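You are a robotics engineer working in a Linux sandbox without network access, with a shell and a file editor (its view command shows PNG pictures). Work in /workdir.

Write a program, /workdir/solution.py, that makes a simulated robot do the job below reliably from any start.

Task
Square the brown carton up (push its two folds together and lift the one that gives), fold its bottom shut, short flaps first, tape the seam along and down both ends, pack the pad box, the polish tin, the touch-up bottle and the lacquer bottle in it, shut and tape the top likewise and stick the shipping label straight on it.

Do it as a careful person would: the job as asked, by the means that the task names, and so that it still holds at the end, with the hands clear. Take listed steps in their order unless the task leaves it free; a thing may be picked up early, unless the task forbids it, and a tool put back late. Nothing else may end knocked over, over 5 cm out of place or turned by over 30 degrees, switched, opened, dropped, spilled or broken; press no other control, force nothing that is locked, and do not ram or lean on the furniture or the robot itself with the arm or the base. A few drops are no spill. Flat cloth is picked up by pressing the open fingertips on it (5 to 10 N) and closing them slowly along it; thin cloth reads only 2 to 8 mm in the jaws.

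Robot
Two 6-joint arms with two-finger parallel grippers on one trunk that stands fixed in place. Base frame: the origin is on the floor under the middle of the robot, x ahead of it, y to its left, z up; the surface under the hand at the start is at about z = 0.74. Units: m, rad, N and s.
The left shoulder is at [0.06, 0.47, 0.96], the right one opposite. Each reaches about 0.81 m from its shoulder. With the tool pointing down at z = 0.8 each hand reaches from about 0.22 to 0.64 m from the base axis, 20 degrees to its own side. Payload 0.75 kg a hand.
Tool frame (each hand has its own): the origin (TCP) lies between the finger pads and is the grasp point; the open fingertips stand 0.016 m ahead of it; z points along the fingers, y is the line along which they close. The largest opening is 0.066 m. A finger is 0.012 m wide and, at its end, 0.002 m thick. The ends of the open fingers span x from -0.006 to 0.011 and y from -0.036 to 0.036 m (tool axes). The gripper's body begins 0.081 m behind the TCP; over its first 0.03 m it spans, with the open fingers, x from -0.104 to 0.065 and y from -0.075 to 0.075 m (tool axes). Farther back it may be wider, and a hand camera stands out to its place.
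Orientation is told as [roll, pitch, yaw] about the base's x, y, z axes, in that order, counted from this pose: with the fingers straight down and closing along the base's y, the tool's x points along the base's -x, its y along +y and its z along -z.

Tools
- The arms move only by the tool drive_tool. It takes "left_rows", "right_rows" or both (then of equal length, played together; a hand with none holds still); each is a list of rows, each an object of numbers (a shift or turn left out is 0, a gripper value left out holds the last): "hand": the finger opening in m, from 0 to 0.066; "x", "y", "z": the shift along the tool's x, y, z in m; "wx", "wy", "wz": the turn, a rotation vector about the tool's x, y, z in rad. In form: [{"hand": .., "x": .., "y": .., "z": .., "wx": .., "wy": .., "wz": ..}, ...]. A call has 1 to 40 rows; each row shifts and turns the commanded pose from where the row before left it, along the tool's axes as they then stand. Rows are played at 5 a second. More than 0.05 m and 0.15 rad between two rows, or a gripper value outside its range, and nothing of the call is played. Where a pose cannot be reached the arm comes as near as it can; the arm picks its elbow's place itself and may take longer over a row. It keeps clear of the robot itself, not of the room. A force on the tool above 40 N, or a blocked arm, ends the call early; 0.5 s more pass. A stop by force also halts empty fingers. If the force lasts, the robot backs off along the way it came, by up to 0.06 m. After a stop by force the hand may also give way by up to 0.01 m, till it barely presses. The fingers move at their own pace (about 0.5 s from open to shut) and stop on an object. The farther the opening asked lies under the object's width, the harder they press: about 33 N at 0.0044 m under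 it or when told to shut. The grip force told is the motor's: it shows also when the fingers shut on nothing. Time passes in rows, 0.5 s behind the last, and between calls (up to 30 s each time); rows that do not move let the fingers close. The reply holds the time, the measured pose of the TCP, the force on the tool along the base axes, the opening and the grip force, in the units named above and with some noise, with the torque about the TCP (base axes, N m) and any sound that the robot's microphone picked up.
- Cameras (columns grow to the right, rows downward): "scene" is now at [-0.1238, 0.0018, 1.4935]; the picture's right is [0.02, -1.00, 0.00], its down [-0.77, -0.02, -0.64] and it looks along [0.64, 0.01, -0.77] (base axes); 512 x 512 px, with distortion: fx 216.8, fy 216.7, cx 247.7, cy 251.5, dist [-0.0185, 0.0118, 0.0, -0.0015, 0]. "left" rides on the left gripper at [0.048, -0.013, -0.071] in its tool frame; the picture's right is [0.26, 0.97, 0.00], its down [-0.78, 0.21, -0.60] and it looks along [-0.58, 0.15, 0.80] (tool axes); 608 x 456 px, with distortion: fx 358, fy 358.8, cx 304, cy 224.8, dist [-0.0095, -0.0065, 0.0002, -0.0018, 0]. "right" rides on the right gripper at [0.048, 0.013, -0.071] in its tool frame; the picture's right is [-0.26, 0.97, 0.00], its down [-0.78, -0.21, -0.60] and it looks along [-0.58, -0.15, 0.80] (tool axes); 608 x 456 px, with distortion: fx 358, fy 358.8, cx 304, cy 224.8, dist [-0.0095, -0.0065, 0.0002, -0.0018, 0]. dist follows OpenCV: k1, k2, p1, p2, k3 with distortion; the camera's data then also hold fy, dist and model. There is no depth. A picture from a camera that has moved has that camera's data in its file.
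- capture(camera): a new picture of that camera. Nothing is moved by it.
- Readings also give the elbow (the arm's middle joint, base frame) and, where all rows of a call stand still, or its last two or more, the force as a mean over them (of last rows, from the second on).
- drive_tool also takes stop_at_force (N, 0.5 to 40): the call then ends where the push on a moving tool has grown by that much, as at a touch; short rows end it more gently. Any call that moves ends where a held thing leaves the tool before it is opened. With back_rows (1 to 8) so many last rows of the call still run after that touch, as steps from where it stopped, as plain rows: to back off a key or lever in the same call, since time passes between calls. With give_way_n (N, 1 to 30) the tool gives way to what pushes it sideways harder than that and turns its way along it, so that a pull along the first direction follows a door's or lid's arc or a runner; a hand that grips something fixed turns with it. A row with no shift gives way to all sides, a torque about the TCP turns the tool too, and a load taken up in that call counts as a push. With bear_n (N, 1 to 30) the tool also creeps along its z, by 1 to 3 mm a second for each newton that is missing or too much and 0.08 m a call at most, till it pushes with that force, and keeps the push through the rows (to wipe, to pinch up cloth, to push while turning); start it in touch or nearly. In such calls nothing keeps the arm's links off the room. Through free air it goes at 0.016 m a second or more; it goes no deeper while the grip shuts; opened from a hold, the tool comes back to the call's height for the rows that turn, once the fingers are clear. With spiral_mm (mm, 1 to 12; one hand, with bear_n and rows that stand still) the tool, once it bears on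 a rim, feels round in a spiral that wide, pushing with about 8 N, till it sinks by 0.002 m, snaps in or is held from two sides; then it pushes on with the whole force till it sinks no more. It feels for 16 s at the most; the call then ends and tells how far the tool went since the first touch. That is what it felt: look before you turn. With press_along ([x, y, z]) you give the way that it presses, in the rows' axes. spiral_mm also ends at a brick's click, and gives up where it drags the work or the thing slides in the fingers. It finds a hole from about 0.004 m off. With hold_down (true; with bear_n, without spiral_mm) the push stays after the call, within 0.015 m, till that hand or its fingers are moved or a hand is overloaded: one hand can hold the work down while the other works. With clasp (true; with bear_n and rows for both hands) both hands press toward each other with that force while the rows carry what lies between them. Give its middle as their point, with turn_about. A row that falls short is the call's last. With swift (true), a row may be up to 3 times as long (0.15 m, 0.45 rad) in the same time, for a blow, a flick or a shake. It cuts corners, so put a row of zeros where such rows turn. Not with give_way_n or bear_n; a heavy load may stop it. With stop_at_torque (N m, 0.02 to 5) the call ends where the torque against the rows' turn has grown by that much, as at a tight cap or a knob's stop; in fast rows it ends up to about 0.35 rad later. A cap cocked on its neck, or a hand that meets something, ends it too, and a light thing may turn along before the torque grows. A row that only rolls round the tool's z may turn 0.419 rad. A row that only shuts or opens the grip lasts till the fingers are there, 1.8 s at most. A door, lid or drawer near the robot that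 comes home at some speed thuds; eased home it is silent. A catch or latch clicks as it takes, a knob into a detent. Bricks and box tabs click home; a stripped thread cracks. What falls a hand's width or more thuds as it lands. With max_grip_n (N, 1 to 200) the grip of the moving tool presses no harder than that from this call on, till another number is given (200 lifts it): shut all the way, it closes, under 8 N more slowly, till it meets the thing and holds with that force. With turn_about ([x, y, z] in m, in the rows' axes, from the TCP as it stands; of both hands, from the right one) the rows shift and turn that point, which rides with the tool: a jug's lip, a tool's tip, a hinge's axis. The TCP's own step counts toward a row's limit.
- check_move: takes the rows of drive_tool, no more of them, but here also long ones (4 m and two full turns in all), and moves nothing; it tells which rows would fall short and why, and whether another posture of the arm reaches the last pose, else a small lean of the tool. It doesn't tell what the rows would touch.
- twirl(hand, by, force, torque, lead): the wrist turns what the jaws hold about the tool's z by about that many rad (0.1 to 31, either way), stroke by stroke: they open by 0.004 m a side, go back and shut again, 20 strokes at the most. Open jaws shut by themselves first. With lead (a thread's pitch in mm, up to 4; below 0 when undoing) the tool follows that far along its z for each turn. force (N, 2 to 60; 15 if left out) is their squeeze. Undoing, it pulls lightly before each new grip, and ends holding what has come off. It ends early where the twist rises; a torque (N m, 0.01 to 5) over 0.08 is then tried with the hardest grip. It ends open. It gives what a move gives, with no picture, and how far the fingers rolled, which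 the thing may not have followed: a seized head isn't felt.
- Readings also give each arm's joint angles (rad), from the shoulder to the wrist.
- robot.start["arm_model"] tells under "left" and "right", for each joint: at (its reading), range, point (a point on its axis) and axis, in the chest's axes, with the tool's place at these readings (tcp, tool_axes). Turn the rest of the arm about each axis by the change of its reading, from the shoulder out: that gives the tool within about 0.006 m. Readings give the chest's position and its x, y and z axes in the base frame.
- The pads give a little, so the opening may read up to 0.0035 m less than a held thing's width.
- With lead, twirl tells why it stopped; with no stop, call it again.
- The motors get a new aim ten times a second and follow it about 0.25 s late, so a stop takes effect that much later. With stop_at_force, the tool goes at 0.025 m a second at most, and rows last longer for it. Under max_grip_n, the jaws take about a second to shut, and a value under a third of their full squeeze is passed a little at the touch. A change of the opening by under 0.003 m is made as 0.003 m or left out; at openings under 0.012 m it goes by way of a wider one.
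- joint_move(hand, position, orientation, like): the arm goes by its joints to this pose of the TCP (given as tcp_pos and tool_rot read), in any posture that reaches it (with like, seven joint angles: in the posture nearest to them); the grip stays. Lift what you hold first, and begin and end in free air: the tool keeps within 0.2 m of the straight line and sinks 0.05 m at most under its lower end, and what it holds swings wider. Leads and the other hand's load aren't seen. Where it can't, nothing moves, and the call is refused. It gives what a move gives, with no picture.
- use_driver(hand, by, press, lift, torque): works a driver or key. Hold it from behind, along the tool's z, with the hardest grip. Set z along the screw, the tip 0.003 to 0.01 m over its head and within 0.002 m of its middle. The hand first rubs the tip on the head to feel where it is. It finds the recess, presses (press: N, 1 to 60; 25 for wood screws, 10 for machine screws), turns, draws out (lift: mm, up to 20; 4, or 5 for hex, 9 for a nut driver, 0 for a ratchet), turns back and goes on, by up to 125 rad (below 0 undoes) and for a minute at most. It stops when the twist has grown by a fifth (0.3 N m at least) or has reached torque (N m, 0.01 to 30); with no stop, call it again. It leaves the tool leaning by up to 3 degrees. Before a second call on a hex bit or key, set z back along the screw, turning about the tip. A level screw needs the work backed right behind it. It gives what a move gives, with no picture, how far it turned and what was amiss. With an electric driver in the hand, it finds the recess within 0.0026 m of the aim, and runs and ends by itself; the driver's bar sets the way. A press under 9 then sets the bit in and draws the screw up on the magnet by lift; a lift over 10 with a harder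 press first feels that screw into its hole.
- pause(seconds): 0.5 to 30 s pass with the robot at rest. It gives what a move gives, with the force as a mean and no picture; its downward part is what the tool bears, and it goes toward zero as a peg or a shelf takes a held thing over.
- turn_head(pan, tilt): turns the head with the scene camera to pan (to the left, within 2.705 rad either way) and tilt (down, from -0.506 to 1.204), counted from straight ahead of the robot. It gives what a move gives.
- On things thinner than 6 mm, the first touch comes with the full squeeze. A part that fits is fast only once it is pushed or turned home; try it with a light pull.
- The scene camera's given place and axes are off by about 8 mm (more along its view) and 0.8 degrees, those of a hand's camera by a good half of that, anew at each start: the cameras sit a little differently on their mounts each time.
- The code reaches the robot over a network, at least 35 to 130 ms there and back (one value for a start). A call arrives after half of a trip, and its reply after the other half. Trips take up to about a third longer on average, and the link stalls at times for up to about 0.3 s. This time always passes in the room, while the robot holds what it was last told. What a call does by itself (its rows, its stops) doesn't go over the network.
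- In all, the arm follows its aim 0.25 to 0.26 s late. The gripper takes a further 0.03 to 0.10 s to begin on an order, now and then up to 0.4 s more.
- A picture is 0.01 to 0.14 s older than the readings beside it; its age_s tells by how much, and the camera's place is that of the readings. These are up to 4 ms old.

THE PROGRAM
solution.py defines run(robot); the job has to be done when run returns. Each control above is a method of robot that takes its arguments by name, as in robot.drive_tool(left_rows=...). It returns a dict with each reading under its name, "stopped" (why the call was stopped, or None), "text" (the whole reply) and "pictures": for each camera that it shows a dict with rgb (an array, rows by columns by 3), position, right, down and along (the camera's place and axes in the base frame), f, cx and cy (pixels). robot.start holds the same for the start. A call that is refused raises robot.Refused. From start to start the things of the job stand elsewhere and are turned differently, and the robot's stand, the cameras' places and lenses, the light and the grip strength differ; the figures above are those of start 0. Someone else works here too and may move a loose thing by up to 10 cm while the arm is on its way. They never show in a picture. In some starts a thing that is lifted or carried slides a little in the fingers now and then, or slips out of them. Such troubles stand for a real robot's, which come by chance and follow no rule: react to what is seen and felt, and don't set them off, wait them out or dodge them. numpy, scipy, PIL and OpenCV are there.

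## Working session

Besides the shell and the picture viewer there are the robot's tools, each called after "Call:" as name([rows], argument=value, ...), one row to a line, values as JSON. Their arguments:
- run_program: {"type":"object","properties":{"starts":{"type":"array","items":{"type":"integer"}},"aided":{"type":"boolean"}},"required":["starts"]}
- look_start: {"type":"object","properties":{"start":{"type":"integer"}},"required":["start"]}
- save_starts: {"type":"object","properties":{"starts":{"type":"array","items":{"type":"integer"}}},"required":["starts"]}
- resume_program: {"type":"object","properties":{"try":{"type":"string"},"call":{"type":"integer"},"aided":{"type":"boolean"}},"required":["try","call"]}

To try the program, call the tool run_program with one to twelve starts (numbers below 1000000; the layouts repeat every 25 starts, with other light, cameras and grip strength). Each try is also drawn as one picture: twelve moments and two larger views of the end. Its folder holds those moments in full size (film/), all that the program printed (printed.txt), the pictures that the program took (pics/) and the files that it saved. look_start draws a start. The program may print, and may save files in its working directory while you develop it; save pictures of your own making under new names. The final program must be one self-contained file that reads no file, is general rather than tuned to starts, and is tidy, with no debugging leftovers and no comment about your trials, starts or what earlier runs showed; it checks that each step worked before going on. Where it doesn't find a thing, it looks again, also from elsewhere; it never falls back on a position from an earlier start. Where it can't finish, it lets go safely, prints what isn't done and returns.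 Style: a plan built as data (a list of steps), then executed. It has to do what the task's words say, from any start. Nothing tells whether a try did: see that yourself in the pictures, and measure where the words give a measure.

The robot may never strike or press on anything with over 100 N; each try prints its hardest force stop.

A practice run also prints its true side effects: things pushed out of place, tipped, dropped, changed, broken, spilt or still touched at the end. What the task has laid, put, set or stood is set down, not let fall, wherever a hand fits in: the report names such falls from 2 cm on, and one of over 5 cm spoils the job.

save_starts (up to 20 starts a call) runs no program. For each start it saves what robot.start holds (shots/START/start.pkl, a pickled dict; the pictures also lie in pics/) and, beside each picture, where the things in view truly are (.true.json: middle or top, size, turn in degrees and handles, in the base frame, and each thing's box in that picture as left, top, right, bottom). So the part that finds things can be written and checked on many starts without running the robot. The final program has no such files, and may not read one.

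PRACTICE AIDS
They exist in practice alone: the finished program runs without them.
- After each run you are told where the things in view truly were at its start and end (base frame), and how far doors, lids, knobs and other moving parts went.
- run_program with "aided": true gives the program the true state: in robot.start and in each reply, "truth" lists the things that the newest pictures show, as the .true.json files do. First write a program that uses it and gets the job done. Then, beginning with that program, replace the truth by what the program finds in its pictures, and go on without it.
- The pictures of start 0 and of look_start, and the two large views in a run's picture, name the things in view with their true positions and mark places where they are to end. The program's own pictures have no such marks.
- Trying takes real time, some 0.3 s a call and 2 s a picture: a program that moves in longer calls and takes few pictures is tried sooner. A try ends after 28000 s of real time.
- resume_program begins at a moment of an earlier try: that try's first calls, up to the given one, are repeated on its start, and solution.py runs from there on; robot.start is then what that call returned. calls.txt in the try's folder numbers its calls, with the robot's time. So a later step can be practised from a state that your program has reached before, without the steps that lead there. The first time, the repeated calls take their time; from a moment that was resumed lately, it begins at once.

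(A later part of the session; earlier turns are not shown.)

```bash
cd /workdir && cat src/c_things.py
```

```text
# ---------------------------------------------------------------- what the things look like

LENGTH, WIDTH, HEIGHT, FLAP, CARD = 0.2, 0.14, 0.101, 0.07, 0.003
LABEL_LENGTH, LABEL_WIDTH, LABEL_HEIGHT = 0.09, 0.076, 0.815


def carton_shape(opened, upper=(0, 0, 0, 0), lower=0):
    """The carton about the middle of its upper rim, with x along its long walls.

    Its corners stand at the angle `opened`. The upper flaps, from the one at +x round to the one at -y, are folded in
    by the angles `upper`, and all lower flaps by `lower`.
    """
    long_wall, end_wall = vec(LENGTH, 0, 0), heading(opened) * WIDTH
    corners = [(x * long_wall + y * end_wall) / 2 for x, y in ((1, -1), (1, 1), (-1, 1), (-1, -1), (1, -1))]
    shape = []
    for first, second, angle, drop in zip(corners, corners[1:], upper, (CARD, 0, CARD, 0)):
        along, width = unit(second - first), norm(second - first)
        wall = Frame(first, np.c_[along, np.cross(UP, along), UP])
        shape += placed(wall, [cuboid('card', (-0.001, width + 0.001), (-CARD, 0), (drop - HEIGHT, -drop))])
        for z, tilt, reach in ((-drop, -angle, 0.0715), (drop - HEIGHT, lower, -0.0715)):
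            hinge = wall * Frame(UP * z, turn_about((1, 0, 0), tilt))
            shape += placed(hinge, [cuboid('card', (0.0025, width - 0.0025), (-CARD, 0), (0, reach))])
    return shape


def lying_shape(opened):
    """The carton on its side, about the middle of the wall that it lies on; y points to the left fold."""
    middle = vec(0, -WIDTH / 2 * cos(opened), CARD + WIDTH / 2 * sin(opened))
    return placed(Frame(middle - vec(HEIGHT / 2, 0, 0), np.array([[0, 0, -1], [-1, 0, 0], [0, 1, 0]])), carton_shape(opened))


def bottle_shape(colour):
    return [drum(colour, ((0, 0.0135), (0.002, 0.0148), (0.0105, 0.0148))),
            drum('dark', ((0.0105, 0.0148), (0.0315, 0.0148))),
            drum(colour, ((0.0315, 0.0148), (0.05, 0.0148), (0.057, 0.0112))),
            drum('dark', ((0.057, 0.0108), (0.073, 0.0108)))]


def gun_shape():
    """About the roller, with x away from the handle, y toward the roll and z up as the gun lies."""
    handle = [(x, 0.0316 + y, z) for x in (-0.2945, -0.165) for wide, high in ((0.011, 0.0118), (0.0073, 0.0155))
              for y in (-wide, wide) for z in (-high, high)]
    return [Part('red', np.array(handle)), drum('amber', ((-0.024, 0.0546), (0.024, 0.0546)), *ROLL[:2]),
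            drum('red', ((0.0235, 0.0378),), *ROLL[:2])]


def label_shape():
    """About its middle, with x along its length, from the end that stands over the feeder's edge."""
    return [cuboid('paper', (-LABEL_LENGTH / 2, LABEL_LENGTH / 2), (-LABEL_WIDTH / 2, LABEL_WIDTH / 2), (0,))]


# A thing shows as a patch of `colour` and `size` at `spot`. Its frame lies at the height `z`, turned by one of `turns`,
# and it takes up `spans`. A good's frame lies in the middle of its underside.
Thing = namedtuple('Thing', 'name shape colour spot size z turns spans')


def upright(name, shape, colour, length, width, height):
    return Thing(name, shape, colour, UP * 0.6 * height, (length + width) / 2, TABLE, range(0, 180, 10 if length > width else 180),
                 [((-length / 2, length / 2), (-width / 2, width / 2), (0, height))])


def is_round(thing):
    return len(thing.turns) == 1


ROLL = vec(-0.1047, 0.0597, 0.024)
SLITS = [cuboid('dark', (way * 0.056, way * 0.114), (-0.0427, -0.0373), (0.0113,)) for way in (-1, 1)]
PEEL_BAR = [cuboid('paper', (-0.021, -0.014), (-0.05, 0.05), (0,))]
FLAT = Thing('carton', lying_shape(2) + SLITS, 'card', vec(0, -0.07, 0.01), 0.25, TABLE, range(-60, 61, 5), None)
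GUN = Thing('tape gun', gun_shape(), 'red', ROLL, 0.07, TABLE + 0.029, range(-60, 61, 5),
            [((-0.185, 0.013), (-0.013, 0.114), (-0.029, 0.029)), ((-0.296, -0.16), (0.02, 0.043), (-0.029, 0.016))])
LABEL = Thing('label', label_shape() + PEEL_BAR, 'paper', ZERO, 0.08, LABEL_HEIGHT, range(-70, 71, 7),
              [((-0.02, 0.101), (-0.06, 0.06), (TABLE - LABEL_HEIGHT, 0)), ((-0.045, 0), (-0.038, 0.038), (-0.003, 0))])
PAD_BOX = upright('pad box', [cuboid('yellow', (-0.035, 0.035), (-0.021, 0.021), (0, 0.028))], 'yellow', 0.07, 0.042, 0.028)
TIN = upright('polish tin', [drum('teal', ((0, 0.0258), (0.0255, 0.0258)))], 'teal', 0.052, 0.052, 0.026)
TOUCH_UP = upright('touch-up bottle', bottle_shape('red'), 'red', 0.03, 0.03, 0.074)
LACQUER = upright('lacquer bottle', bottle_shape('white'), 'white', 0.03, 0.03, 0.074)
GOODS = (PAD_BOX, TIN, TOUCH_UP, LACQUER)
BOTTLES = (TOUCH_UP, LACQUER)
TOPPLED = Frame(vec(-0.037, 0, 0.0148), turn_about((0, 1, 0), 90))      # a bottle's frame as it lies on its side
FLAT_HEIGHT = 0.012


# ---------------------------------------------------------------- finding things

class Job:
    """The robot, and what it knows of the things on the table."""

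    def __init__(self, robot):
        self.body = Body(robot)
        self.eyes = Eyes(self.body)
        self.attempt = 0                # how often the step in hand has been tried before
        self.places = {}                # name: the frame in which a loose thing was last seen or set down
        self.sure = set()               # the names of those that are taken to be there still
        self.held = {}                  # side: the thing in that hand, and the tool in the thing's frame
        self.gun_home = None            # where the tape gun is to go back to
        self.pinch = None               # the pitch and skew with which the label is held
        self.table_errors = dict.fromkeys(SIDES, 0.0)       # how much too high each hand finds the table beside it
        self.carton = None              # the carton's frame
        self.shape = None               # its shape as last seen
        self.stands = False
        self.opened = 2                 # the angle of its corners
        self.flaps = vec(0, 0, 0, 0)    # how far its upper flaps are folded in
        self.lower = 0                  # and its lower ones

    def note(self, thing, frame):
        self.places[thing.name] = frame
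        self.sure.add(thing.name)
        self.body.things[thing.name] = [block(frame, *span) for span in thing.spans]

    def note_backdrop(self, x):
        """Nothing is known of what stands beyond the things of the job, so the arms keep out of there."""
        self.body.things['backdrop'] = [block(Frame(vec(x, 0, TABLE), turn_about((0, 1, 0), 22)), (0, 0.3), (-1, 1), (0, 0.3))]

    def is_on_carton(self, point):
        """Whether a good at this place stands on the carton while that is still flat."""
        ball = vec(*point[:2], TABLE, 0.001)
        return self.opened == 2 and gaps_to_blocks(ball[None], self.body.things['carton']).min() < 0

    def footing(self, thing, point):
        """A level frame at this place, at the height that the thing has there."""
        return level(*point[:2], thing.z + FLAT_HEIGHT * (thing in GOODS and self.is_on_carton(point)), 0)


def hunt(job, thing, views):
    """The places where the views may show a thing, the likeliest first.

    Round things are tried all over the table, the others round the patches of their colour, and so are fallen bottles.
    """
    def is_free(point, margin):
        return (0.2 < point[0] < 0.8 and -0.95 < point[1] < 0.8
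                and not (taken and gaps_to_blocks(np.r_[point, margin][None], taken).min() < 0))

    def patches(colour, size, height, count):
        each_view = ([p for p in blobs(view, colour, size, thing.z + height) if is_free(p, 0)] for view in views)
        return [p for some in each_view for p in some[:count]]

    def tried(rest, seeds, radius, turns):
        shape, step = placed(rest, thing.shape), 0.002 + 0.03 * thing.size
        results = (seek(views, shape, job.footing(thing, seed), radius, step, turns) for seed in seeds)
        return [(score, frame * rest) for score, frame in results]

    passable = {thing.name, 'backdrop', 'unknown'} | ({'carton'} if job.opened == 2 and thing.name in job.places else set())
    taken = [b for name, blocks in job.body.things.items() if name not in passable for b in blocks]
    if is_round(thing):
        options = tried(BASE, itertools.product(np.arange(0.23, 0.8, 0.06), np.arange(-0.93, 0.76, 0.06)), 0.032, thing.turns)
    else:
        options = tried(Frame(-thing.spot * (1, 1, 0), np.eye(3)), patches(thing.colour, thing.size, thing.spot[2], 4),
                        0.012 + 0.3 * thing.size, thing.turns)
    if thing in BOTTLES and thing.name in job.places:
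        seeds = [p for colour in (thing.colour, 'dark') for p in patches(colour, 0.02, TOPPLED.p[2], 6)]
        options += tried(TOPPLED, seeds, 0.036, range(0, 360, 12))
    found = []
    for score, frame in sorted(options, key=lambda option: -option[0]):
        spot = frame.at(*thing.spot)
        if score > 0.2 and is_free(spot, 0.008) and all(norm(spot - f.at(*thing.spot)) > 0.028 for f in found):
            found.append(frame)
    return found


def measure(thing, views, guess, radius, turns=(0,)):
    """A thing's place at a guess or within `radius` of it, if the views bear it out; else None."""
    def fitted(near):
        result = fit(views, lambda v: (placed(near.moved(v[:3], v[3]), shape), [view.frame for view in views]),
                     np.zeros(4), (0.006, 0.006, 0.002, 8 if has_yaw else 0.01), (0.006, 0.003, 0.002))
        x, y, _, angle = result.values
        return result.support * (result.seen > 25), near.moved((x, y, 0), angle) * centring

    centring, has_yaw = Frame(-thing.spot, np.eye(3)), not (is_round(thing) and guess.is_upright)
    shape, centre = placed(centring, thing.shape), guess * centring.inverse
    _, best = seek(views, shape, centre, radius, max(radius / 12, 0.002), turns if has_yaw else (0,))
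    support, frame = max(fitted(centre), fitted(best), key=lambda option: option[0])
    return frame if support > 0.45 else None


def views_of(job, spot, distance):
    """Two pictures of a place, from either side, by the hand that is nearer to it."""
    side = 'left' if spot[1] > 0 else 'right'
    outward = unit((spot - SHOULDER[side]) * (1, 1, 0))
    if abs(job.body.arms[OTHER[side]].way.p[1] - spot[1]) < 0.3:
        job.body.rest(OTHER[side])
    return [job.eyes.peer(side, spot, yawed(angle) @ outward * 0.7 - UP, distance) for angle in (-35, 35)]


def inspect(job, thing, guess):
    """Looks at a supposed place from near by; returns the thing's place, or None."""
    views = views_of(job, guess.at(*thing.spot), 0.2 + thing.size)
    if thing in GOODS and guess.is_upright:
        return measure(thing, views, job.footing(thing, guess.p), 0.035, thing.turns)
    return measure(thing, views, guess, 0.035, range(-21, 22, 3))


def overviews(job):
    """Ever new pictures of the table, from the head and from both hands."""
    eyes = job.eyes
    for x, y in ((0.53, 0.14), (0.45, 0.6), (0.4, 0.3)):
        job.body.rest(*SIDES)
        views = [eyes.snap('scene')]
        eyes.go({side: eyes.near_stance(side, vec(x, -y * INWARD[side], TABLE), vec(x - 0.05, 0.3 * INWARD[side], -1), 0.45)
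                 for side in SIDES})
        yield views + [eyes.snap(side) for side in SIDES]


def guesses(job, thing):
    if last := job.places.get(thing.name):
        yield last
        yield from hunt(job, thing, views_of(job, last.at(*thing.spot), 0.38))[:2]
    for views in overviews(job):
        yield from hunt(job, thing, views)[:3]


def locate(job, thing):
    """Makes sure of where a thing is: first where it was last, then wherever something like it shows; else None."""
    job.sure.discard(thing.name)
    for guess in guesses(job, thing):
        if frame := inspect(job, thing, guess):
            job.note(thing, frame)
            return frame
    return None


def find(job, thing):
    frame = locate(job, thing)
    require(frame, f'the {thing.name} is not to be seen')
    return frame


def is_near(frame, goal, distance, angle):
    return norm((frame.p - goal.p)[:2]) < distance and math.degrees(norm(turn_between(frame.R, goal.R))) < angle


def confirm(job, thing, side):
    """A last look from the hand that is about to take a thing, or has just left it."""
    job.sure.discard(thing.name)
    last = job.places[thing.name]
    frame = measure(thing, [job.eyes.snap(side)], last, 0.04, range(-18, 19, 6))
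    require(frame and is_near(frame, last, 0.012, 10), f'the {thing.name} is not where it was')
    job.note(thing, frame)
    return frame


def forget_held(job, side):
    """Takes a hand to be empty; what it held may lie anywhere under it."""
    thing, hold = job.held.pop(side)
    job.body.arms[side].load = EMPTY
    if thing in GOODS:
        job.places[thing.name] = job.footing(thing, (job.body.tool(side) * hold.inverse).p)
    if thing is not LABEL:
        job.note(thing, job.places[thing.name])
    job.sure.discard(thing.name)


def watch(job, target):
    """Pictures of the carton from the head and from both hands."""
    eyes = job.eyes
    eyes.go({side: eyes.near_stance(side, target, vec(0.35, 0.7 * INWARD[side], -1), 0.36) for side in SIDES})
    return [eyes.snap(camera) for camera in ('scene', *SIDES)]


def look_at_carton(job, shape_for, guesses, spread):
    """Measures the carton's place and the numbers that `shape_for` takes, which it returns.

    It goes by the first of the guesses at them, and tries the others and a wider search only where that fails.
    """
    def attempt(values, radius, turns):
        _, near = seek(views, shape_for(*values), frame, radius, max(radius / 12, 0.004), turns)
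        result = fit(views, lambda v: (placed(near * level(*v[:2], 0, v[2]), shape_for(*v[3:])), [view.frame for view in views]),
                     (0, 0, 0, *values), (0.01, 0.01, 6, *spread), (0.025, 0.015, 0.008, 0.004, 0.003))
        return result, near * level(*result.values[:2], 0, result.values[2])

    frame, guess = job.carton, guesses[0]
    for _ in range(3):
        views = watch(job, frame.place(corners_of(shape_for(*guess)).mean(0)))
        fits = [attempt(guess, 0.02, range(-12, 13, 4))]
        if fits[0][0].support < 0.77:
            fits += [attempt(other, 0.13, range(-48, 49, 6)) for other in guesses]
        best, found = max(fits, key=lambda option: (option[0].support - 0.45) * option[0].seen)
        moved, frame, guess = norm(found.p - frame.p), found, best.values[3:]
        if best.support > 0.55 and moved < 0.04:
            job.carton, job.shape = frame, shape_for(*guess)
            return guess
    raise Failure('the carton is not as it should be')


def confirm_carton(job, *sides):
    """Makes sure, by the head's camera and those of these hands, that the carton has stayed where it was."""
    views = [job.eyes.snap(camera) for camera in ('scene', *sides) if camera not in job.held]
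    result = fit(views, lambda v: (placed(job.carton * level(*v[:2], 0, v[2]), job.shape), [view.frame for view in views]),
                 ZERO, (0.01, 0.01, 5), (0.015, 0.008, 0.004))
    require(result.support > 0.35 and norm(result.values * (1, 1, 0.002)) < 0.012, 'the carton has been moved')


def approach_carton(job, pose, *runs, sides=SIDES):
    """Brings the hands to where these runs of keys begin."""
    job.body.approach(sides, pose, *runs)
    confirm_carton(job, *sides)


# A place for the carton. It gives way to the right, by up to `give`, till the ball `elbow_room` in its frame is free.
Site = namedtuple('Site', 'frame elbow_room give')


def place_at(job, site):
    others = job.body.things.get(GUN.name, []) + job.body.things[LABEL.name]
    for shift in np.arange(0, site.give, 0.005):
        frame = Frame(site.frame.p - (0, shift, 0), site.frame.R)
        if gaps_to_blocks(np.r_[frame.at(*site.elbow_room[:3]), site.elbow_room[3]][None], others).min() > 0:
            break
    return frame


def find_flat(job):
    for pan, tilt in ((0, 0.9), (0.5, 0.9), (-0.5, 0.9), (0, 0.6)):
        job.body.order('turn_head', pan=pan, tilt=tilt)
        view = job.eyes.snap('scene')
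        for guess in hunt(job, FLAT, [view])[:1]:
            return view, guess
    raise Failure('the carton is not to be seen')


def calibrate(job):
    """Finds the flat carton, and learns from it how far the arms' and the cameras' readings are off."""
    body, eyes = job.body, job.eyes
    body.things['unknown'] = [block(BASE, (0.1, 1), (-1, 1), (TABLE, TABLE + 0.08))]
    body.rest(*SIDES)
    view, guess = find_flat(job)
    job.note_backdrop(guess.p[0] + 0.34)
    views = [view]
    for side in SIDES:
        views += eyes.circle(side, guess.at(*FLAT.spot), 12)
        body.rest(side)
    frame, support = eyes.calibrate(views, FLAT.shape, guess)
    require(support > 0.7, 'the pictures of the flat carton do not agree')
    job.carton, job.shape = frame, FLAT.shape
    note_lying(job)


def is_calibrated(job):
    return job.carton is not None


def survey(job):
    """Finds all other things: roughly from afar, so that the arms keep clear of them, and then from near by."""
    views = next(overviews(job))
    for thing in (GUN, LABEL, *GOODS):
        for guess in hunt(job, thing, views)[:1]:
            job.note(thing, guess)
    job.sure.clear()
    job.note_backdrop(0.8)
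    for thing in (LABEL, GUN, *sorted(GOODS, key=lambda g: -job.places.get(g.name, BASE).p[1])):
        job.note_backdrop(max([job.places.get(LABEL.name, job.carton).p[0] + 0.12]
                              + [job.places[g.name].p[0] + 0.045 for g in GOODS if g.name in job.places]))
        find(job, thing)
    del job.body.things['unknown']


def has_surveyed(job):
    return 'unknown' not in job.body.things
```

```bash
cd /workdir && cat src/d_flat.py src/e_box.py
```

```text
# ---------------------------------------------------------------- the flat carton
# Its frame lies on the table under the middle of its lowest wall, with x along the folds and y toward the left fold.

SQUARING_SITE = Site(level(0.36, -0.04, TABLE, 0), (0.05, 0.24, 0.03, 0.06), 0.06)
CRACKING_HEIGHTS = -0.0012, -0.0025, 0.0003       # of the right fingertip over the fold's hinge, to be tried in turn


def note_lying(job):
    shift = WIDTH * cos(job.opened)
    job.body.things['carton'] = [block(job.carton, (-HEIGHT / 2 - FLAP, HEIGHT / 2 + FLAP),
                                       (-LENGTH / 2 - max(shift, 0) - CARD, LENGTH / 2 - min(shift, 0) + CARD),
                                       (0, WIDTH * sin(job.opened) + 2 * CARD))]


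def look_at_lying(job):
    job.opened, = look_at_carton(job, lying_shape, [[job.opened], [2], [14], [30], [50], [70], [90]], [12])
    job.opened = job.opened if job.opened > 6 else 2
    note_lying(job)


def drag_pose(start):
    """The open fingertips on top of the flat carton; they turn along with it."""
    def pose(side, x, y, yaw, height, push):
        flat = level(x, y, TABLE, yaw)
        spot = flat.at(0.02, 0.025, 0.008 + height) if side == 'left' else flat.at(0, -0.17, 0.011 + height)
        toward = INWARD[side] * heading(90 + yaw - 0.7 * max(start.yaw, 0))
        return fingertips_at(spot, leaning(toward, 20), TIP_FRONT, WIDE, -UP * push)
    return pose


def drag_carton(job, distance, angle):
    """Draws the lying carton, pressed flat, to where both hands can work on it."""
    goal = place_at(job, SQUARING_SITE)
    for _ in range(3):
        if is_near(job.carton, goal, distance, angle):
            return
        here, there = (vec(*frame.p[:2], frame.yaw) for frame in (job.carton, goal))
        there[:2] += unit((there - here)[:2]) * 0.008       # the hands lag
        high = 0.04 + WIDTH * sin(job.opened)
        keys = [(*here, high, 0), (*here, 0.01, 0), (*here, 0, 0), (*here, 0, 7),
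                (*there, 0, 7), (*there, 0, 0), (*there, 0.01, 0), (*there, high, 0)]
        pose = drag_pose(job.carton)
        approach_carton(job, pose, keys)
        job.body.sweep(SIDES, pose, keys)
        job.carton = goal
        note_lying(job)
        look_at_lying(job)
    require(is_near(job.carton, goal, 2 * distance, 2 * angle), 'the carton does not come along')


def left_stop(flat, lift, angle, gap, push, down):
    """The left hand's open fingertips on the table, along the left fold; the hand leans away as the wall rises."""
    lean, inward = np.interp(angle, (35, 70, 91), (10, 45, 53)), -flat.R[:, 1]
    point = flat.at(0, LENGTH / 2 + CARD + gap, lift + 0.012 * sin(lean))
    return fingertips_at(point, leaning(inward, lean), TIP_BACK, WIDE, inward * push - UP * down)


def right_hook(flat, lift, angle, outside, tilt, opening, push, down):
    """The right hand's outer fingertip, at `outside` and `lift` from the right fold's hinge."""
    R = flat.R @ turn_about((1, 0, 0), tilt) @ HAND_DOWN
    point = flat.at(0, -LENGTH / 2 - WIDTH * cos(angle) - outside, CARD + WIDTH * sin(angle) + lift)
    return fingertips_at(point + R[:, 1] * opening / 2, R, opening=opening, force=flat.R[:, 1] * push - UP * down)


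def cracking_pose(flat, errors, height):
    """The hands either side of the flat carton, the right fingertip at `height` over the hinge.

    The carton is opened by `angle`. The hands stand off by `gap` and `rise`, and push with `share` of their force.
    """
    def pose(side, angle, gap, rise, share):
        push, lift = share * np.interp(angle, (2, 10, 20, 35), (22, 22, 16, 11)), rise + errors[side]
        if side == 'left':
            return left_stop(flat, lift, angle, gap, push, 2 * min(push, 4))
        return right_hook(flat, lift + height, angle, gap + CARD, 22, 0.05, push, share * min(angle / 8, 1.5))
    return pose


def opening_pose(flat, errors):
    """The right hand's outer finger hooked under the lifted fold; near square, its inner one bears on the top wall."""
    def pose(side, angle, gap, rise, share):
        def by_angle(*values):
            return np.interp(angle, (10, 20, 45, 65, 80, 90, 105, 120, 135), values)

        push, lift = share * by_angle(12, 10, 6, 4.5, 3, 2, 1, 0, 0), rise + errors[side]
        if side == 'left':
            return left_stop(flat, lift, angle, gap, push, 0.7 * push)
        outside, tilt = by_angle(2, 2, 2.4, 2, 2, 3, 5.5, 8.5, 11) / 1000, by_angle(22, 20, 16, 13, 11, 11, 11, 11, 11)
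        opening, down = 0.048 + outside, share * by_angle(0, 1, 1.5, 3, 13, 16, 15, 9, 5)
        return right_hook(flat, lift + CARD - opening * sin(11), angle, gap + outside, tilt, opening, push, down)
    return pose


def feel_table(job, pose):
    """Sets both hands' fingertips on the table beside the folds, to learn how high each hand finds it."""
    def lowered(side, height):
        way = pose(side, 2, 0.015, 0, 0)
        tips = way.p + [(x, y * way.opening / 2, TIP) for x in (TIP_BACK, TIP_FRONT) for y in (-1, 1)] @ way.R.T
        return raised(way, TABLE + height - tips[:, 2].min())

    body = job.body
    body.sweep(SIDES, lowered, [(0.01,), (-0.004,)], step=0.003)
    job.table_errors.update({side: body.miss(side)[2] - 0.004 for side in SIDES})
    body.sweep(SIDES, lowered, [(-0.004,), (0.008,)], step=0.003)


def come_to_folds(job, pose, angle, last):
    body = job.body
    approach_carton(job, pose, [(angle, 0.015, 0.06, 0), (angle, 0, 0, 0), (last, 0, 0, 0)])
    body.sweep(SIDES, pose, [(angle, 0.015, 0.06, 0), (angle, 0.015, 0.012, 0)])
    body.settle(*SIDES)


def push_folds(body, pose, angle):
    for gap in (0.012, 0):
        body.glide({side: pose(side, angle, gap, 0.002 * (side == 'left'), 0) for side in SIDES}, step=0.003)
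    body.sweep(SIDES, pose, [(angle, 0, 0, 0), (angle, 0, 0, 0.1), (angle, 0, 0, 1)])


def crack_carton(job, height):
    """Pushes the folds together hard and lifts the right one a little, so that it stays off the table."""
    body, pose = job.body, cracking_pose(job.carton, job.table_errors, height)
    come_to_folds(job, pose, 2, 32)
    feel_table(job, pose)
    push_folds(body, pose, 2)
    body.sweep(SIDES, pose, [(2, 0, 0, 1), (10, 0, 0, 1)], step=0.003)
    body.sweep(SIDES, pose, [(10, 0, 0, 1), (32, 0, 0, 1)], step=0.006)
    body.wait(5)
    body.sweep(SIDES, pose, [(32, 0, 0, 1), (20, 0, 0, 0.3), (9, 0.001, 0, 0), (9, 0.02, 0.008, 0), (9, 0.02, 0.06, 0)], step=0.007)
    job.opened = 14
    note_lying(job)


def open_carton(job):
    """Lifts the right fold over and holds it beyond square, so that the carton springs back to square."""
    body, errors, angle = job.body, dict(job.table_errors), job.opened
    pose, upright = opening_pose(job.carton, errors), (91, 0, 0, 1)
    come_to_folds(job, pose, angle, 91)
    push_folds(body, pose, angle)
    body.sweep(SIDES, pose, [(angle, 0, 0, 1), upright], step=0.006)
    errors['right'] += np.clip(body.miss('right')[2], -0.004, 0.004)        # so that it bears as hard as it is meant to
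    body.sweep(['right'], pose, [upright, upright])
    body.wait(3)
    body.sweep(['left'], pose, [upright, (91, 0, 0, 0), (91, 0.012, 0.002, 0), (91, 0.014, 0.003, 0)], step=0.004)
    body.sweep(['left'], pose, [(91, 0.014, 0.003, 0), (91, 0.02, 0.03, 0), (91, 0.05, 0.075, 0), (91, 0.12, 0.1, 0)], step=0.015)
    body.sweep(['right'], pose, [upright, (135, 0, 0, 1)], step=0.007)
    body.wait(25)
    body.sweep(['right'], pose, [(135, 0, 0, 1), (105, 0, 0, 0.6), (92, 0, 0.002, 0), (85, 0.008, 0.02, 0), (85, 0.03, 0.06, 0)],
               step=0.007)
    job.opened = 90
    note_lying(job)


def square_carton(job):
    if job.opened < 60:
        drag_carton(job, *((0.028, 9) if job.attempt else (0.014, 5)))
    if job.opened == 2:
        crack_carton(job, CRACKING_HEIGHTS[job.attempt % len(CRACKING_HEIGHTS)])
        look_at_lying(job)
        require(job.opened > 2, 'the fold does not give')
    open_carton(job)


def is_square(job):
    look(job)
    return job.opened > 78


def stand_carton_up(job):
    """Rolls the squared carton onto its top flaps."""
    start = job.carton * level(0, -WIDTH / 2 * cos(job.opened), 0, 90)
    x, y, _ = place_at(job, SQUARING_SITE).p
    end = x + 0.027, y, 0.86, 90, 100
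    roll_box(job, (*start.p[:2], 0.84, start.yaw, 10), end, 0.93)
    job.carton, job.stands = level(x + 0.004, y, TABLE + HEIGHT + FLAP + 0.0005, 90), True
    set_box_down(job, end, 0.93)


def is_standing(job):
    look(job)
    return job.stands


# ---------------------------------------------------------------- the standing carton
# Its frame lies in the middle of its upper rim, with x along the seam.

BOTTOM_SITE = Site(level(0.345, 0.015, TABLE, 41), (0.15, 0, 0.12, 0.04), 0.015)     # to fold and tape its bottom
TURNING_SITE = Site(level(0.36, -0.04, TABLE, 90), (0.245, -0.05, 0.03, 0.06), 0.06)   # to turn it over
TOP_SITE = Site(level(0.35, 0.003, TABLE, 42), (0.16, 0, 0.075, 0.045), 0.04)         # to pack, fold and tape its top
LABEL_SITE = Site(level(0.37, -0.07, TABLE, 90), (0.14, -0.1, 0.075, 0.1), 0.08)      # to label it
CLASP = 5                               # the force that it is lifted with
SLIGHT_FLARE, WIDE_FLARE = -28, -45     # the long flaps' angles that let a hand in to the short flaps, and to the floor


def note_standing(job):
    flare = max(0, *(-FLAP * sin(angle) for angle in job.flaps[1::2]))
    job.body.things['carton'] = [block(job.carton, (-LENGTH / 2 - CARD, LENGTH / 2 + CARD),
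                                       (-WIDTH / 2 - CARD - flare, WIDTH / 2 + CARD + flare),
                                       (TABLE - job.carton.p[2], max(CARD, *(FLAP * cos(angle) for angle in job.flaps))))]


def look_at_standing(job):
    def shape_for(opened, *flaps):
        return carton_shape(opened, flaps, job.lower)

    stages = ((0, 0), (0, -45), (90, -45), (90, 0), (90, 45), (90, 90))
    guesses = [(job.opened, *job.flaps)] + [(90, *stage, *stage) for stage in stages]
    job.opened, *flaps = look_at_carton(job, shape_for, guesses, (6, 15, 20, 15, 20))
    job.flaps = vec(*flaps)
    note_standing(job)


def look(job):
    (look_at_standing if job.stands else look_at_lying)(job)


def cage_pose(leans, play):
    """The open fingers either side of one of two opposite corners."""
    def pose(side, x, y, z, yaw, lift, gap):
        box, sign = level(x, y, z, yaw), -INWARD[side]
        on_end = box.at(sign * (LENGTH / 2 + CARD + play), sign * (WIDTH / 2 + CARD - 0.028), lift - 0.0185)
        on_side = box.at(sign * (LENGTH / 2 + CARD - 0.046), sign * (WIDTH / 2 + CARD + 0.0025), lift - 0.0185)
        inward = np.cross(UP, unit(on_side - on_end))
        return fingertips_at((on_end + on_side) / 2 - inward * gap, leaning(inward, leans[side]), TIP_BACK, norm(on_side - on_end))
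    return pose


def cage_lean(arm, keys):
    """The lean nearest to the usual one with which an arm can go through these keys, clear of the robot's deck."""
    def merit(lean):
        ways = ways_through(arm.side, cage_pose({arm.side: lean}, 0), keys)
        start, least = best_start(arm.side, ways)
        gaps = [gaps_to_blocks(arm.balls(q), FIXTURES[1:2])[0] for q in trace(arm.side, ways, start)[::4]] if least > 0 else [0]
        return min(least, 0.15) + 15 * min(*gaps, 0.005)
    return max((35, 30, 40, 25, 45, 20), key=merit)


def slide_box(job, site, distance, angle):
    """Slides and turns the standing carton to a place, caged between the hands by two corners."""
    goal = place_at(job, site)
    for _ in range(3):
        start = job.carton
        if is_near(start, goal, distance, angle):
            return
        here, beyond = (*start.p, start.yaw), np.clip(goal.yaw - start.yaw, -4, 3.5)        # it lags in the cage
        there = (*goal.p[:2], start.p[2], goal.yaw + beyond)
        after = (*there[:3], goal.yaw)
        keys = [(*here, 0.03, 0.05), (*here, 0, 0.02), (*here, 0, 0), (*there, 0, 0),
                (*after, 0, 0), (*after, 0, 0.02), (*after, 0.03, 0.05)]
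        play = 0 if job.lower else 0.0025       # with both ends open it must not be squeezed
        pose = cage_pose({side: cage_lean(arm, keys) for side, arm in job.body.arms.items()}, play)
        approach_carton(job, pose, keys)
        job.body.sweep(SIDES, pose, keys, step=0.009)
        job.carton = level(*after)
        note_standing(job)
        look_at_standing(job)
    require(is_near(job.carton, goal, 2 * distance, 2 * angle), 'the carton does not come along')


def clasp_way(side, x, y, z, yaw, roll, gap, force):
    """The open fingertips flat on one end wall; at roll 0 the hand's bulky side is up."""
    axis = heading(yaw)
    inward, across = INWARD[side] * axis, turn_about(axis, roll) @ -UP
    tilt = np.interp(roll, (0, 180), (8, -8))
    R = axes_from(inward * cos(tilt) + across * sin(tilt), across)
    point = vec(x, y, z) - inward * (LENGTH / 2 + CARD + gap + 0.006 * abs(sin(tilt)))
    return fingertips_at(point, R, opening=WIDE, force=inward * force)


def clasping_keys(place, height):
    """From beside the carton till it hangs between the hands; `place` is the point between them, its yaw and their roll."""
    x, y, z, yaw, roll = place
    return [(x, y, z + 0.03, yaw, roll, 0.035, 0), (*place, 0.013, 0), (*place, 0.004, 0), (*place, 0, 0),
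            (*place, 0, CLASP / 2), (*place, 0, CLASP), (x, y, height, yaw, roll, 0, CLASP)]


def roll_box(job, start, end, height):
    """Clasps the carton by its end walls, lifts it and rolls it over."""
    lift, lower = clasping_keys(start, height), clasping_keys(end, height)[::-1]
    approach_carton(job, clasp_way, lift, lower)
    job.body.sweep(SIDES, clasp_way, lift)
    job.body.sweep(SIDES, clasp_way, [lift[-1], lower[0]], step=0.011)


def set_box_down(job, end, height):
    """Lowers the clasped carton. Where it has slid or rolled between the fingers, the hands make up for that."""
    def slipped(across, up, angle, back=0.0):
        return placed(axis * Frame(ZERO, turn_about((1, 0, 0), back)) * Frame(vec(0, across, up), turn_about((1, 0, 0), angle)), shape)

    def rolling(back):
        return [(x, y, height, yaw, roll + angle, 0, CLASP) for angle in (0, back)]

    def can_roll(back):
        keys = rolling(1.1 * back) + clasping_keys((x, y, z, yaw, roll + 1.1 * back), height)[::-1]
        return all(trace(side, ways_through(side, clasp_way, keys), arm.q) for side, arm in job.body.arms.items())

    x, y, z, yaw, roll = end
    axis, views = level(x, y, height, yaw), [job.eyes.snap(camera) for camera in ('scene', *SIDES)]
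    shape = placed(level(x, y, z, yaw).inverse * job.carton, carton_shape(job.opened, job.flaps, job.lower))
    slip = max((fit(views, lambda v: (slipped(*v), [view.frame for view in views]), (0, 0, angle), (0.01, 0.01, 10),
                    (0.025, 0.015, 0.008, 0.004)) for angle in (0, -20, 20)), key=lambda result: result.support)
    if slip.support > 0.55 and norm(slip.values * (1, 1, 0.001)) > 0.01:
        back = next(filter(can_roll, np.linspace(-slip.values[2], 0, 6)), 0)
        job.body.sweep(SIDES, clasp_way, rolling(back))
        end = x, y, height + TABLE + 0.001 - corners_of(slipped(*slip.values, back))[:, 2].min(), yaw, roll + back
    note_standing(job)
    job.body.sweep(SIDES, clasp_way, clasping_keys(end, height)[::-1], step=0.007)


def turn_box_over(job):
    """Rolls the carton from its top flaps onto its taped bottom."""
    slide_box(job, TURNING_SITE, 0.015, 6)
    x, y, _ = place_at(job, TURNING_SITE).p
    end = x, y, 0.8115, 90, 0
    roll_box(job, (*job.carton.p[:2], 0.843, job.carton.yaw, 180), end, 0.882)
    job.carton = level(x, y, TABLE + HEIGHT + 0.0015, 90)
    job.opened, job.flaps, job.lower = 180 - job.opened, vec(0, 0, 0, 0), 90
    set_box_down(job, end, 0.882)


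def is_turned(job):
    look(job)
    return job.lower == 90


def flap_way(hinge, out, R, opening, angle, radius, gap, push, face=1):
    """The fingertips on a flap that is folded in by `angle`: on its outer face (1) or its inner (-1)."""
    along = UP * cos(angle) - out * sin(angle)
    normal = face * (out * cos(angle) + UP * sin(angle))
    point = hinge + along * radius + normal * (CARD * (face > 0) + gap + 0.006 * abs(normal @ R[:, 0]))
    return fingertips_at(point, R, opening=opening, force=-normal * push)


def short_flap_pose(box, across):
    """A hand that stands `across` the flap grips it with its outer finger's pad; one that does not fits into the carton."""
    def pose(side, angle, radius, gap, push):
        out, opening = -INWARD[side] * box.R[:, 0], 0.03 * across
        R = leaning(out, -np.interp(angle, (70, 110), (20, 12)) - 15 * across) @ yawed(90 * across)
        way = flap_way(box.p + out * LENGTH / 2 - UP * CARD, out, R, opening, angle, radius, gap, push)
        return way._replace(p=way.p - np.sign(R[:, 1] @ out) * R[:, 1] * opening / 2)
    return pose


def long_flap_pose(box, face=1):
    def pose(side, angle, radius, gap, push):
        out = -INWARD[side] * box.R[:, 1]
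        R = leaning(-out, np.interp(angle, (-50, 0, 25), (8, 20, 45)) if face > 0 else np.interp(angle, (-75, -45), (25, 38)))
        return flap_way(box.p + out * WIDTH / 2, out, R, WIDE, angle, radius, gap, push, face)
    return pose


def bend_flaps(job, pose, near, bend, seconds, away):
    """Both hands come near a pair of flaps, bend them, hold them so and leave them."""
    body = job.body
    bend, away = near[-1:] + bend, bend[-1:] + away
    approach_carton(job, pose, near, bend, away)
    body.sweep(SIDES, pose, near)
    body.settle(*SIDES)
    body.sweep(SIDES, pose, bend, step=0.004)
    body.wait(seconds)
    body.sweep(SIDES, pose, away, step=0.006)


def flare_long_flaps(job, site, flare):
    """Bends both long flaps outward, so that they spring back to about `flare` and a hand fits between them.

    The sides of the slanted fingers wedge the flaps' edges apart, which keeps the light carton in the middle.
    """
    def key(angle):
        return angle, *(np.interp(angle, (-77, -48, 0), values) for values in ((0.038, 0.048, 0.055), (0, 0, 0.006), (5.5, 3, 1)))

    slide_box(job, site, *((0.015, 6) if job.flaps[1::2].min() < -15 else (0.008, 3.5)))
    start = max(job.flaps[1::2].max(), 0)
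    bend_flaps(job, long_flap_pose(job.carton, face=-1), near=[(start, 0.1, 0.02, 0), (start, 0.055, 0.02, 0)],
               bend=[(start, 0.055, 0.008, 0), *map(key, np.linspace(-15, 1.7 * flare, 5))], seconds=6,
               away=[(flare, 0.048, 0, 0), (flare + 15, 0.055, 0.015, 0), (flare + 15, 0.09, 0.025, 0)])
    job.flaps[1::2] = flare
    note_standing(job)


def are_long_flaps_out(job, flare):
    look(job)
    return job.flaps[1::2].max() < 0.6 * flare


def fold_short_flaps(job, site):
    """Folds both short flaps down, then far in, and holds them so that they spring back to about level.

    The first push is made with the pads, as the open carton would buckle between slippery fingers.
    """
    slide_box(job, site, 0.015, 6)
    if job.flaps[::2].min() < 25:
        bend_flaps(job, short_flap_pose(job.carton, across=True), near=[(0, 0.09, 0.02, 0), (0, 0.06, 0.008, 0)],
                   bend=[(5, 0.06, 0, 0), (45, 0.058, 0, 2), (90, 0.055, 0, 3)], seconds=5,
                   away=[(60, 0.056, 0, 0), (30, 0.058, 0.004, 0), (20, 0.07, 0.025, 0)])
        job.flaps[::2] = 48
        look(job)
    start = np.clip(job.flaps[::2].min(), 0, 70)
    bend_flaps(job, short_flap_pose(job.carton, across=False), near=[(start, 0.06, 0.04, 0), (start, 0.053, 0.01, 0)],
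               bend=[(start, 0.053, 0, 0), (90, 0.05, 0, 2.5), (149, 0.047, 0, 6)], seconds=30,
               away=[(120, 0.047, 0.002, 1), (80, 0.047, 0.004, 0), (60, 0.047, 0.02, 0), (30, 0.06, 0.04, 0)])
    job.flaps[::2] = 90


def are_short_flaps_down(job):
    look(job)
    return job.flaps[::2].min() > 70


def fold_long_flaps(job, site):
    """Folds both long flaps down; they spring back half way.

    While they lean outward, upright fingers push their edges: a push on their faces would lift the carton.
    """
    if job.attempt and job.flaps[1::2].max() < 25:      # the short flaps may be in their way
        for action in (partial(flare_long_flaps, flare=SLIGHT_FLARE), fold_short_flaps):
            action(job, site)
            look(job)
    slide_box(job, site, 0.015, 6)
    start = job.flaps[1::2].min()
    near = ([(start, 0.095, 0.02, 0), (start - 15, 0.075, 0.01, 0), (start + 10, 0.045, 0, 2)] if start < 0
            else [(start, 0.06, 0.04, 0), (start, 0.045, 0.012, 0), (start, 0.045, 0, 0)])
    bend = [key for key in ((-35, 0.045, 0, 2), (0, 0.043, 0, 5), (30, 0.045, 0, 7), (90, 0.045, 0, 7)) if key[0] > near[2][0]]
    bend_flaps(job, long_flap_pose(job.carton), near[:2], near[2:] + bend, seconds=8,
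               away=[(45, 0.045, 0, 0), (30, 0.045, 0, 0), (30, 0.06, 0.03, 0)])
    job.flaps[1::2] = 50


def are_long_flaps_down(job):
    look(job)
    return job.flaps[1::2].min() > 35
```

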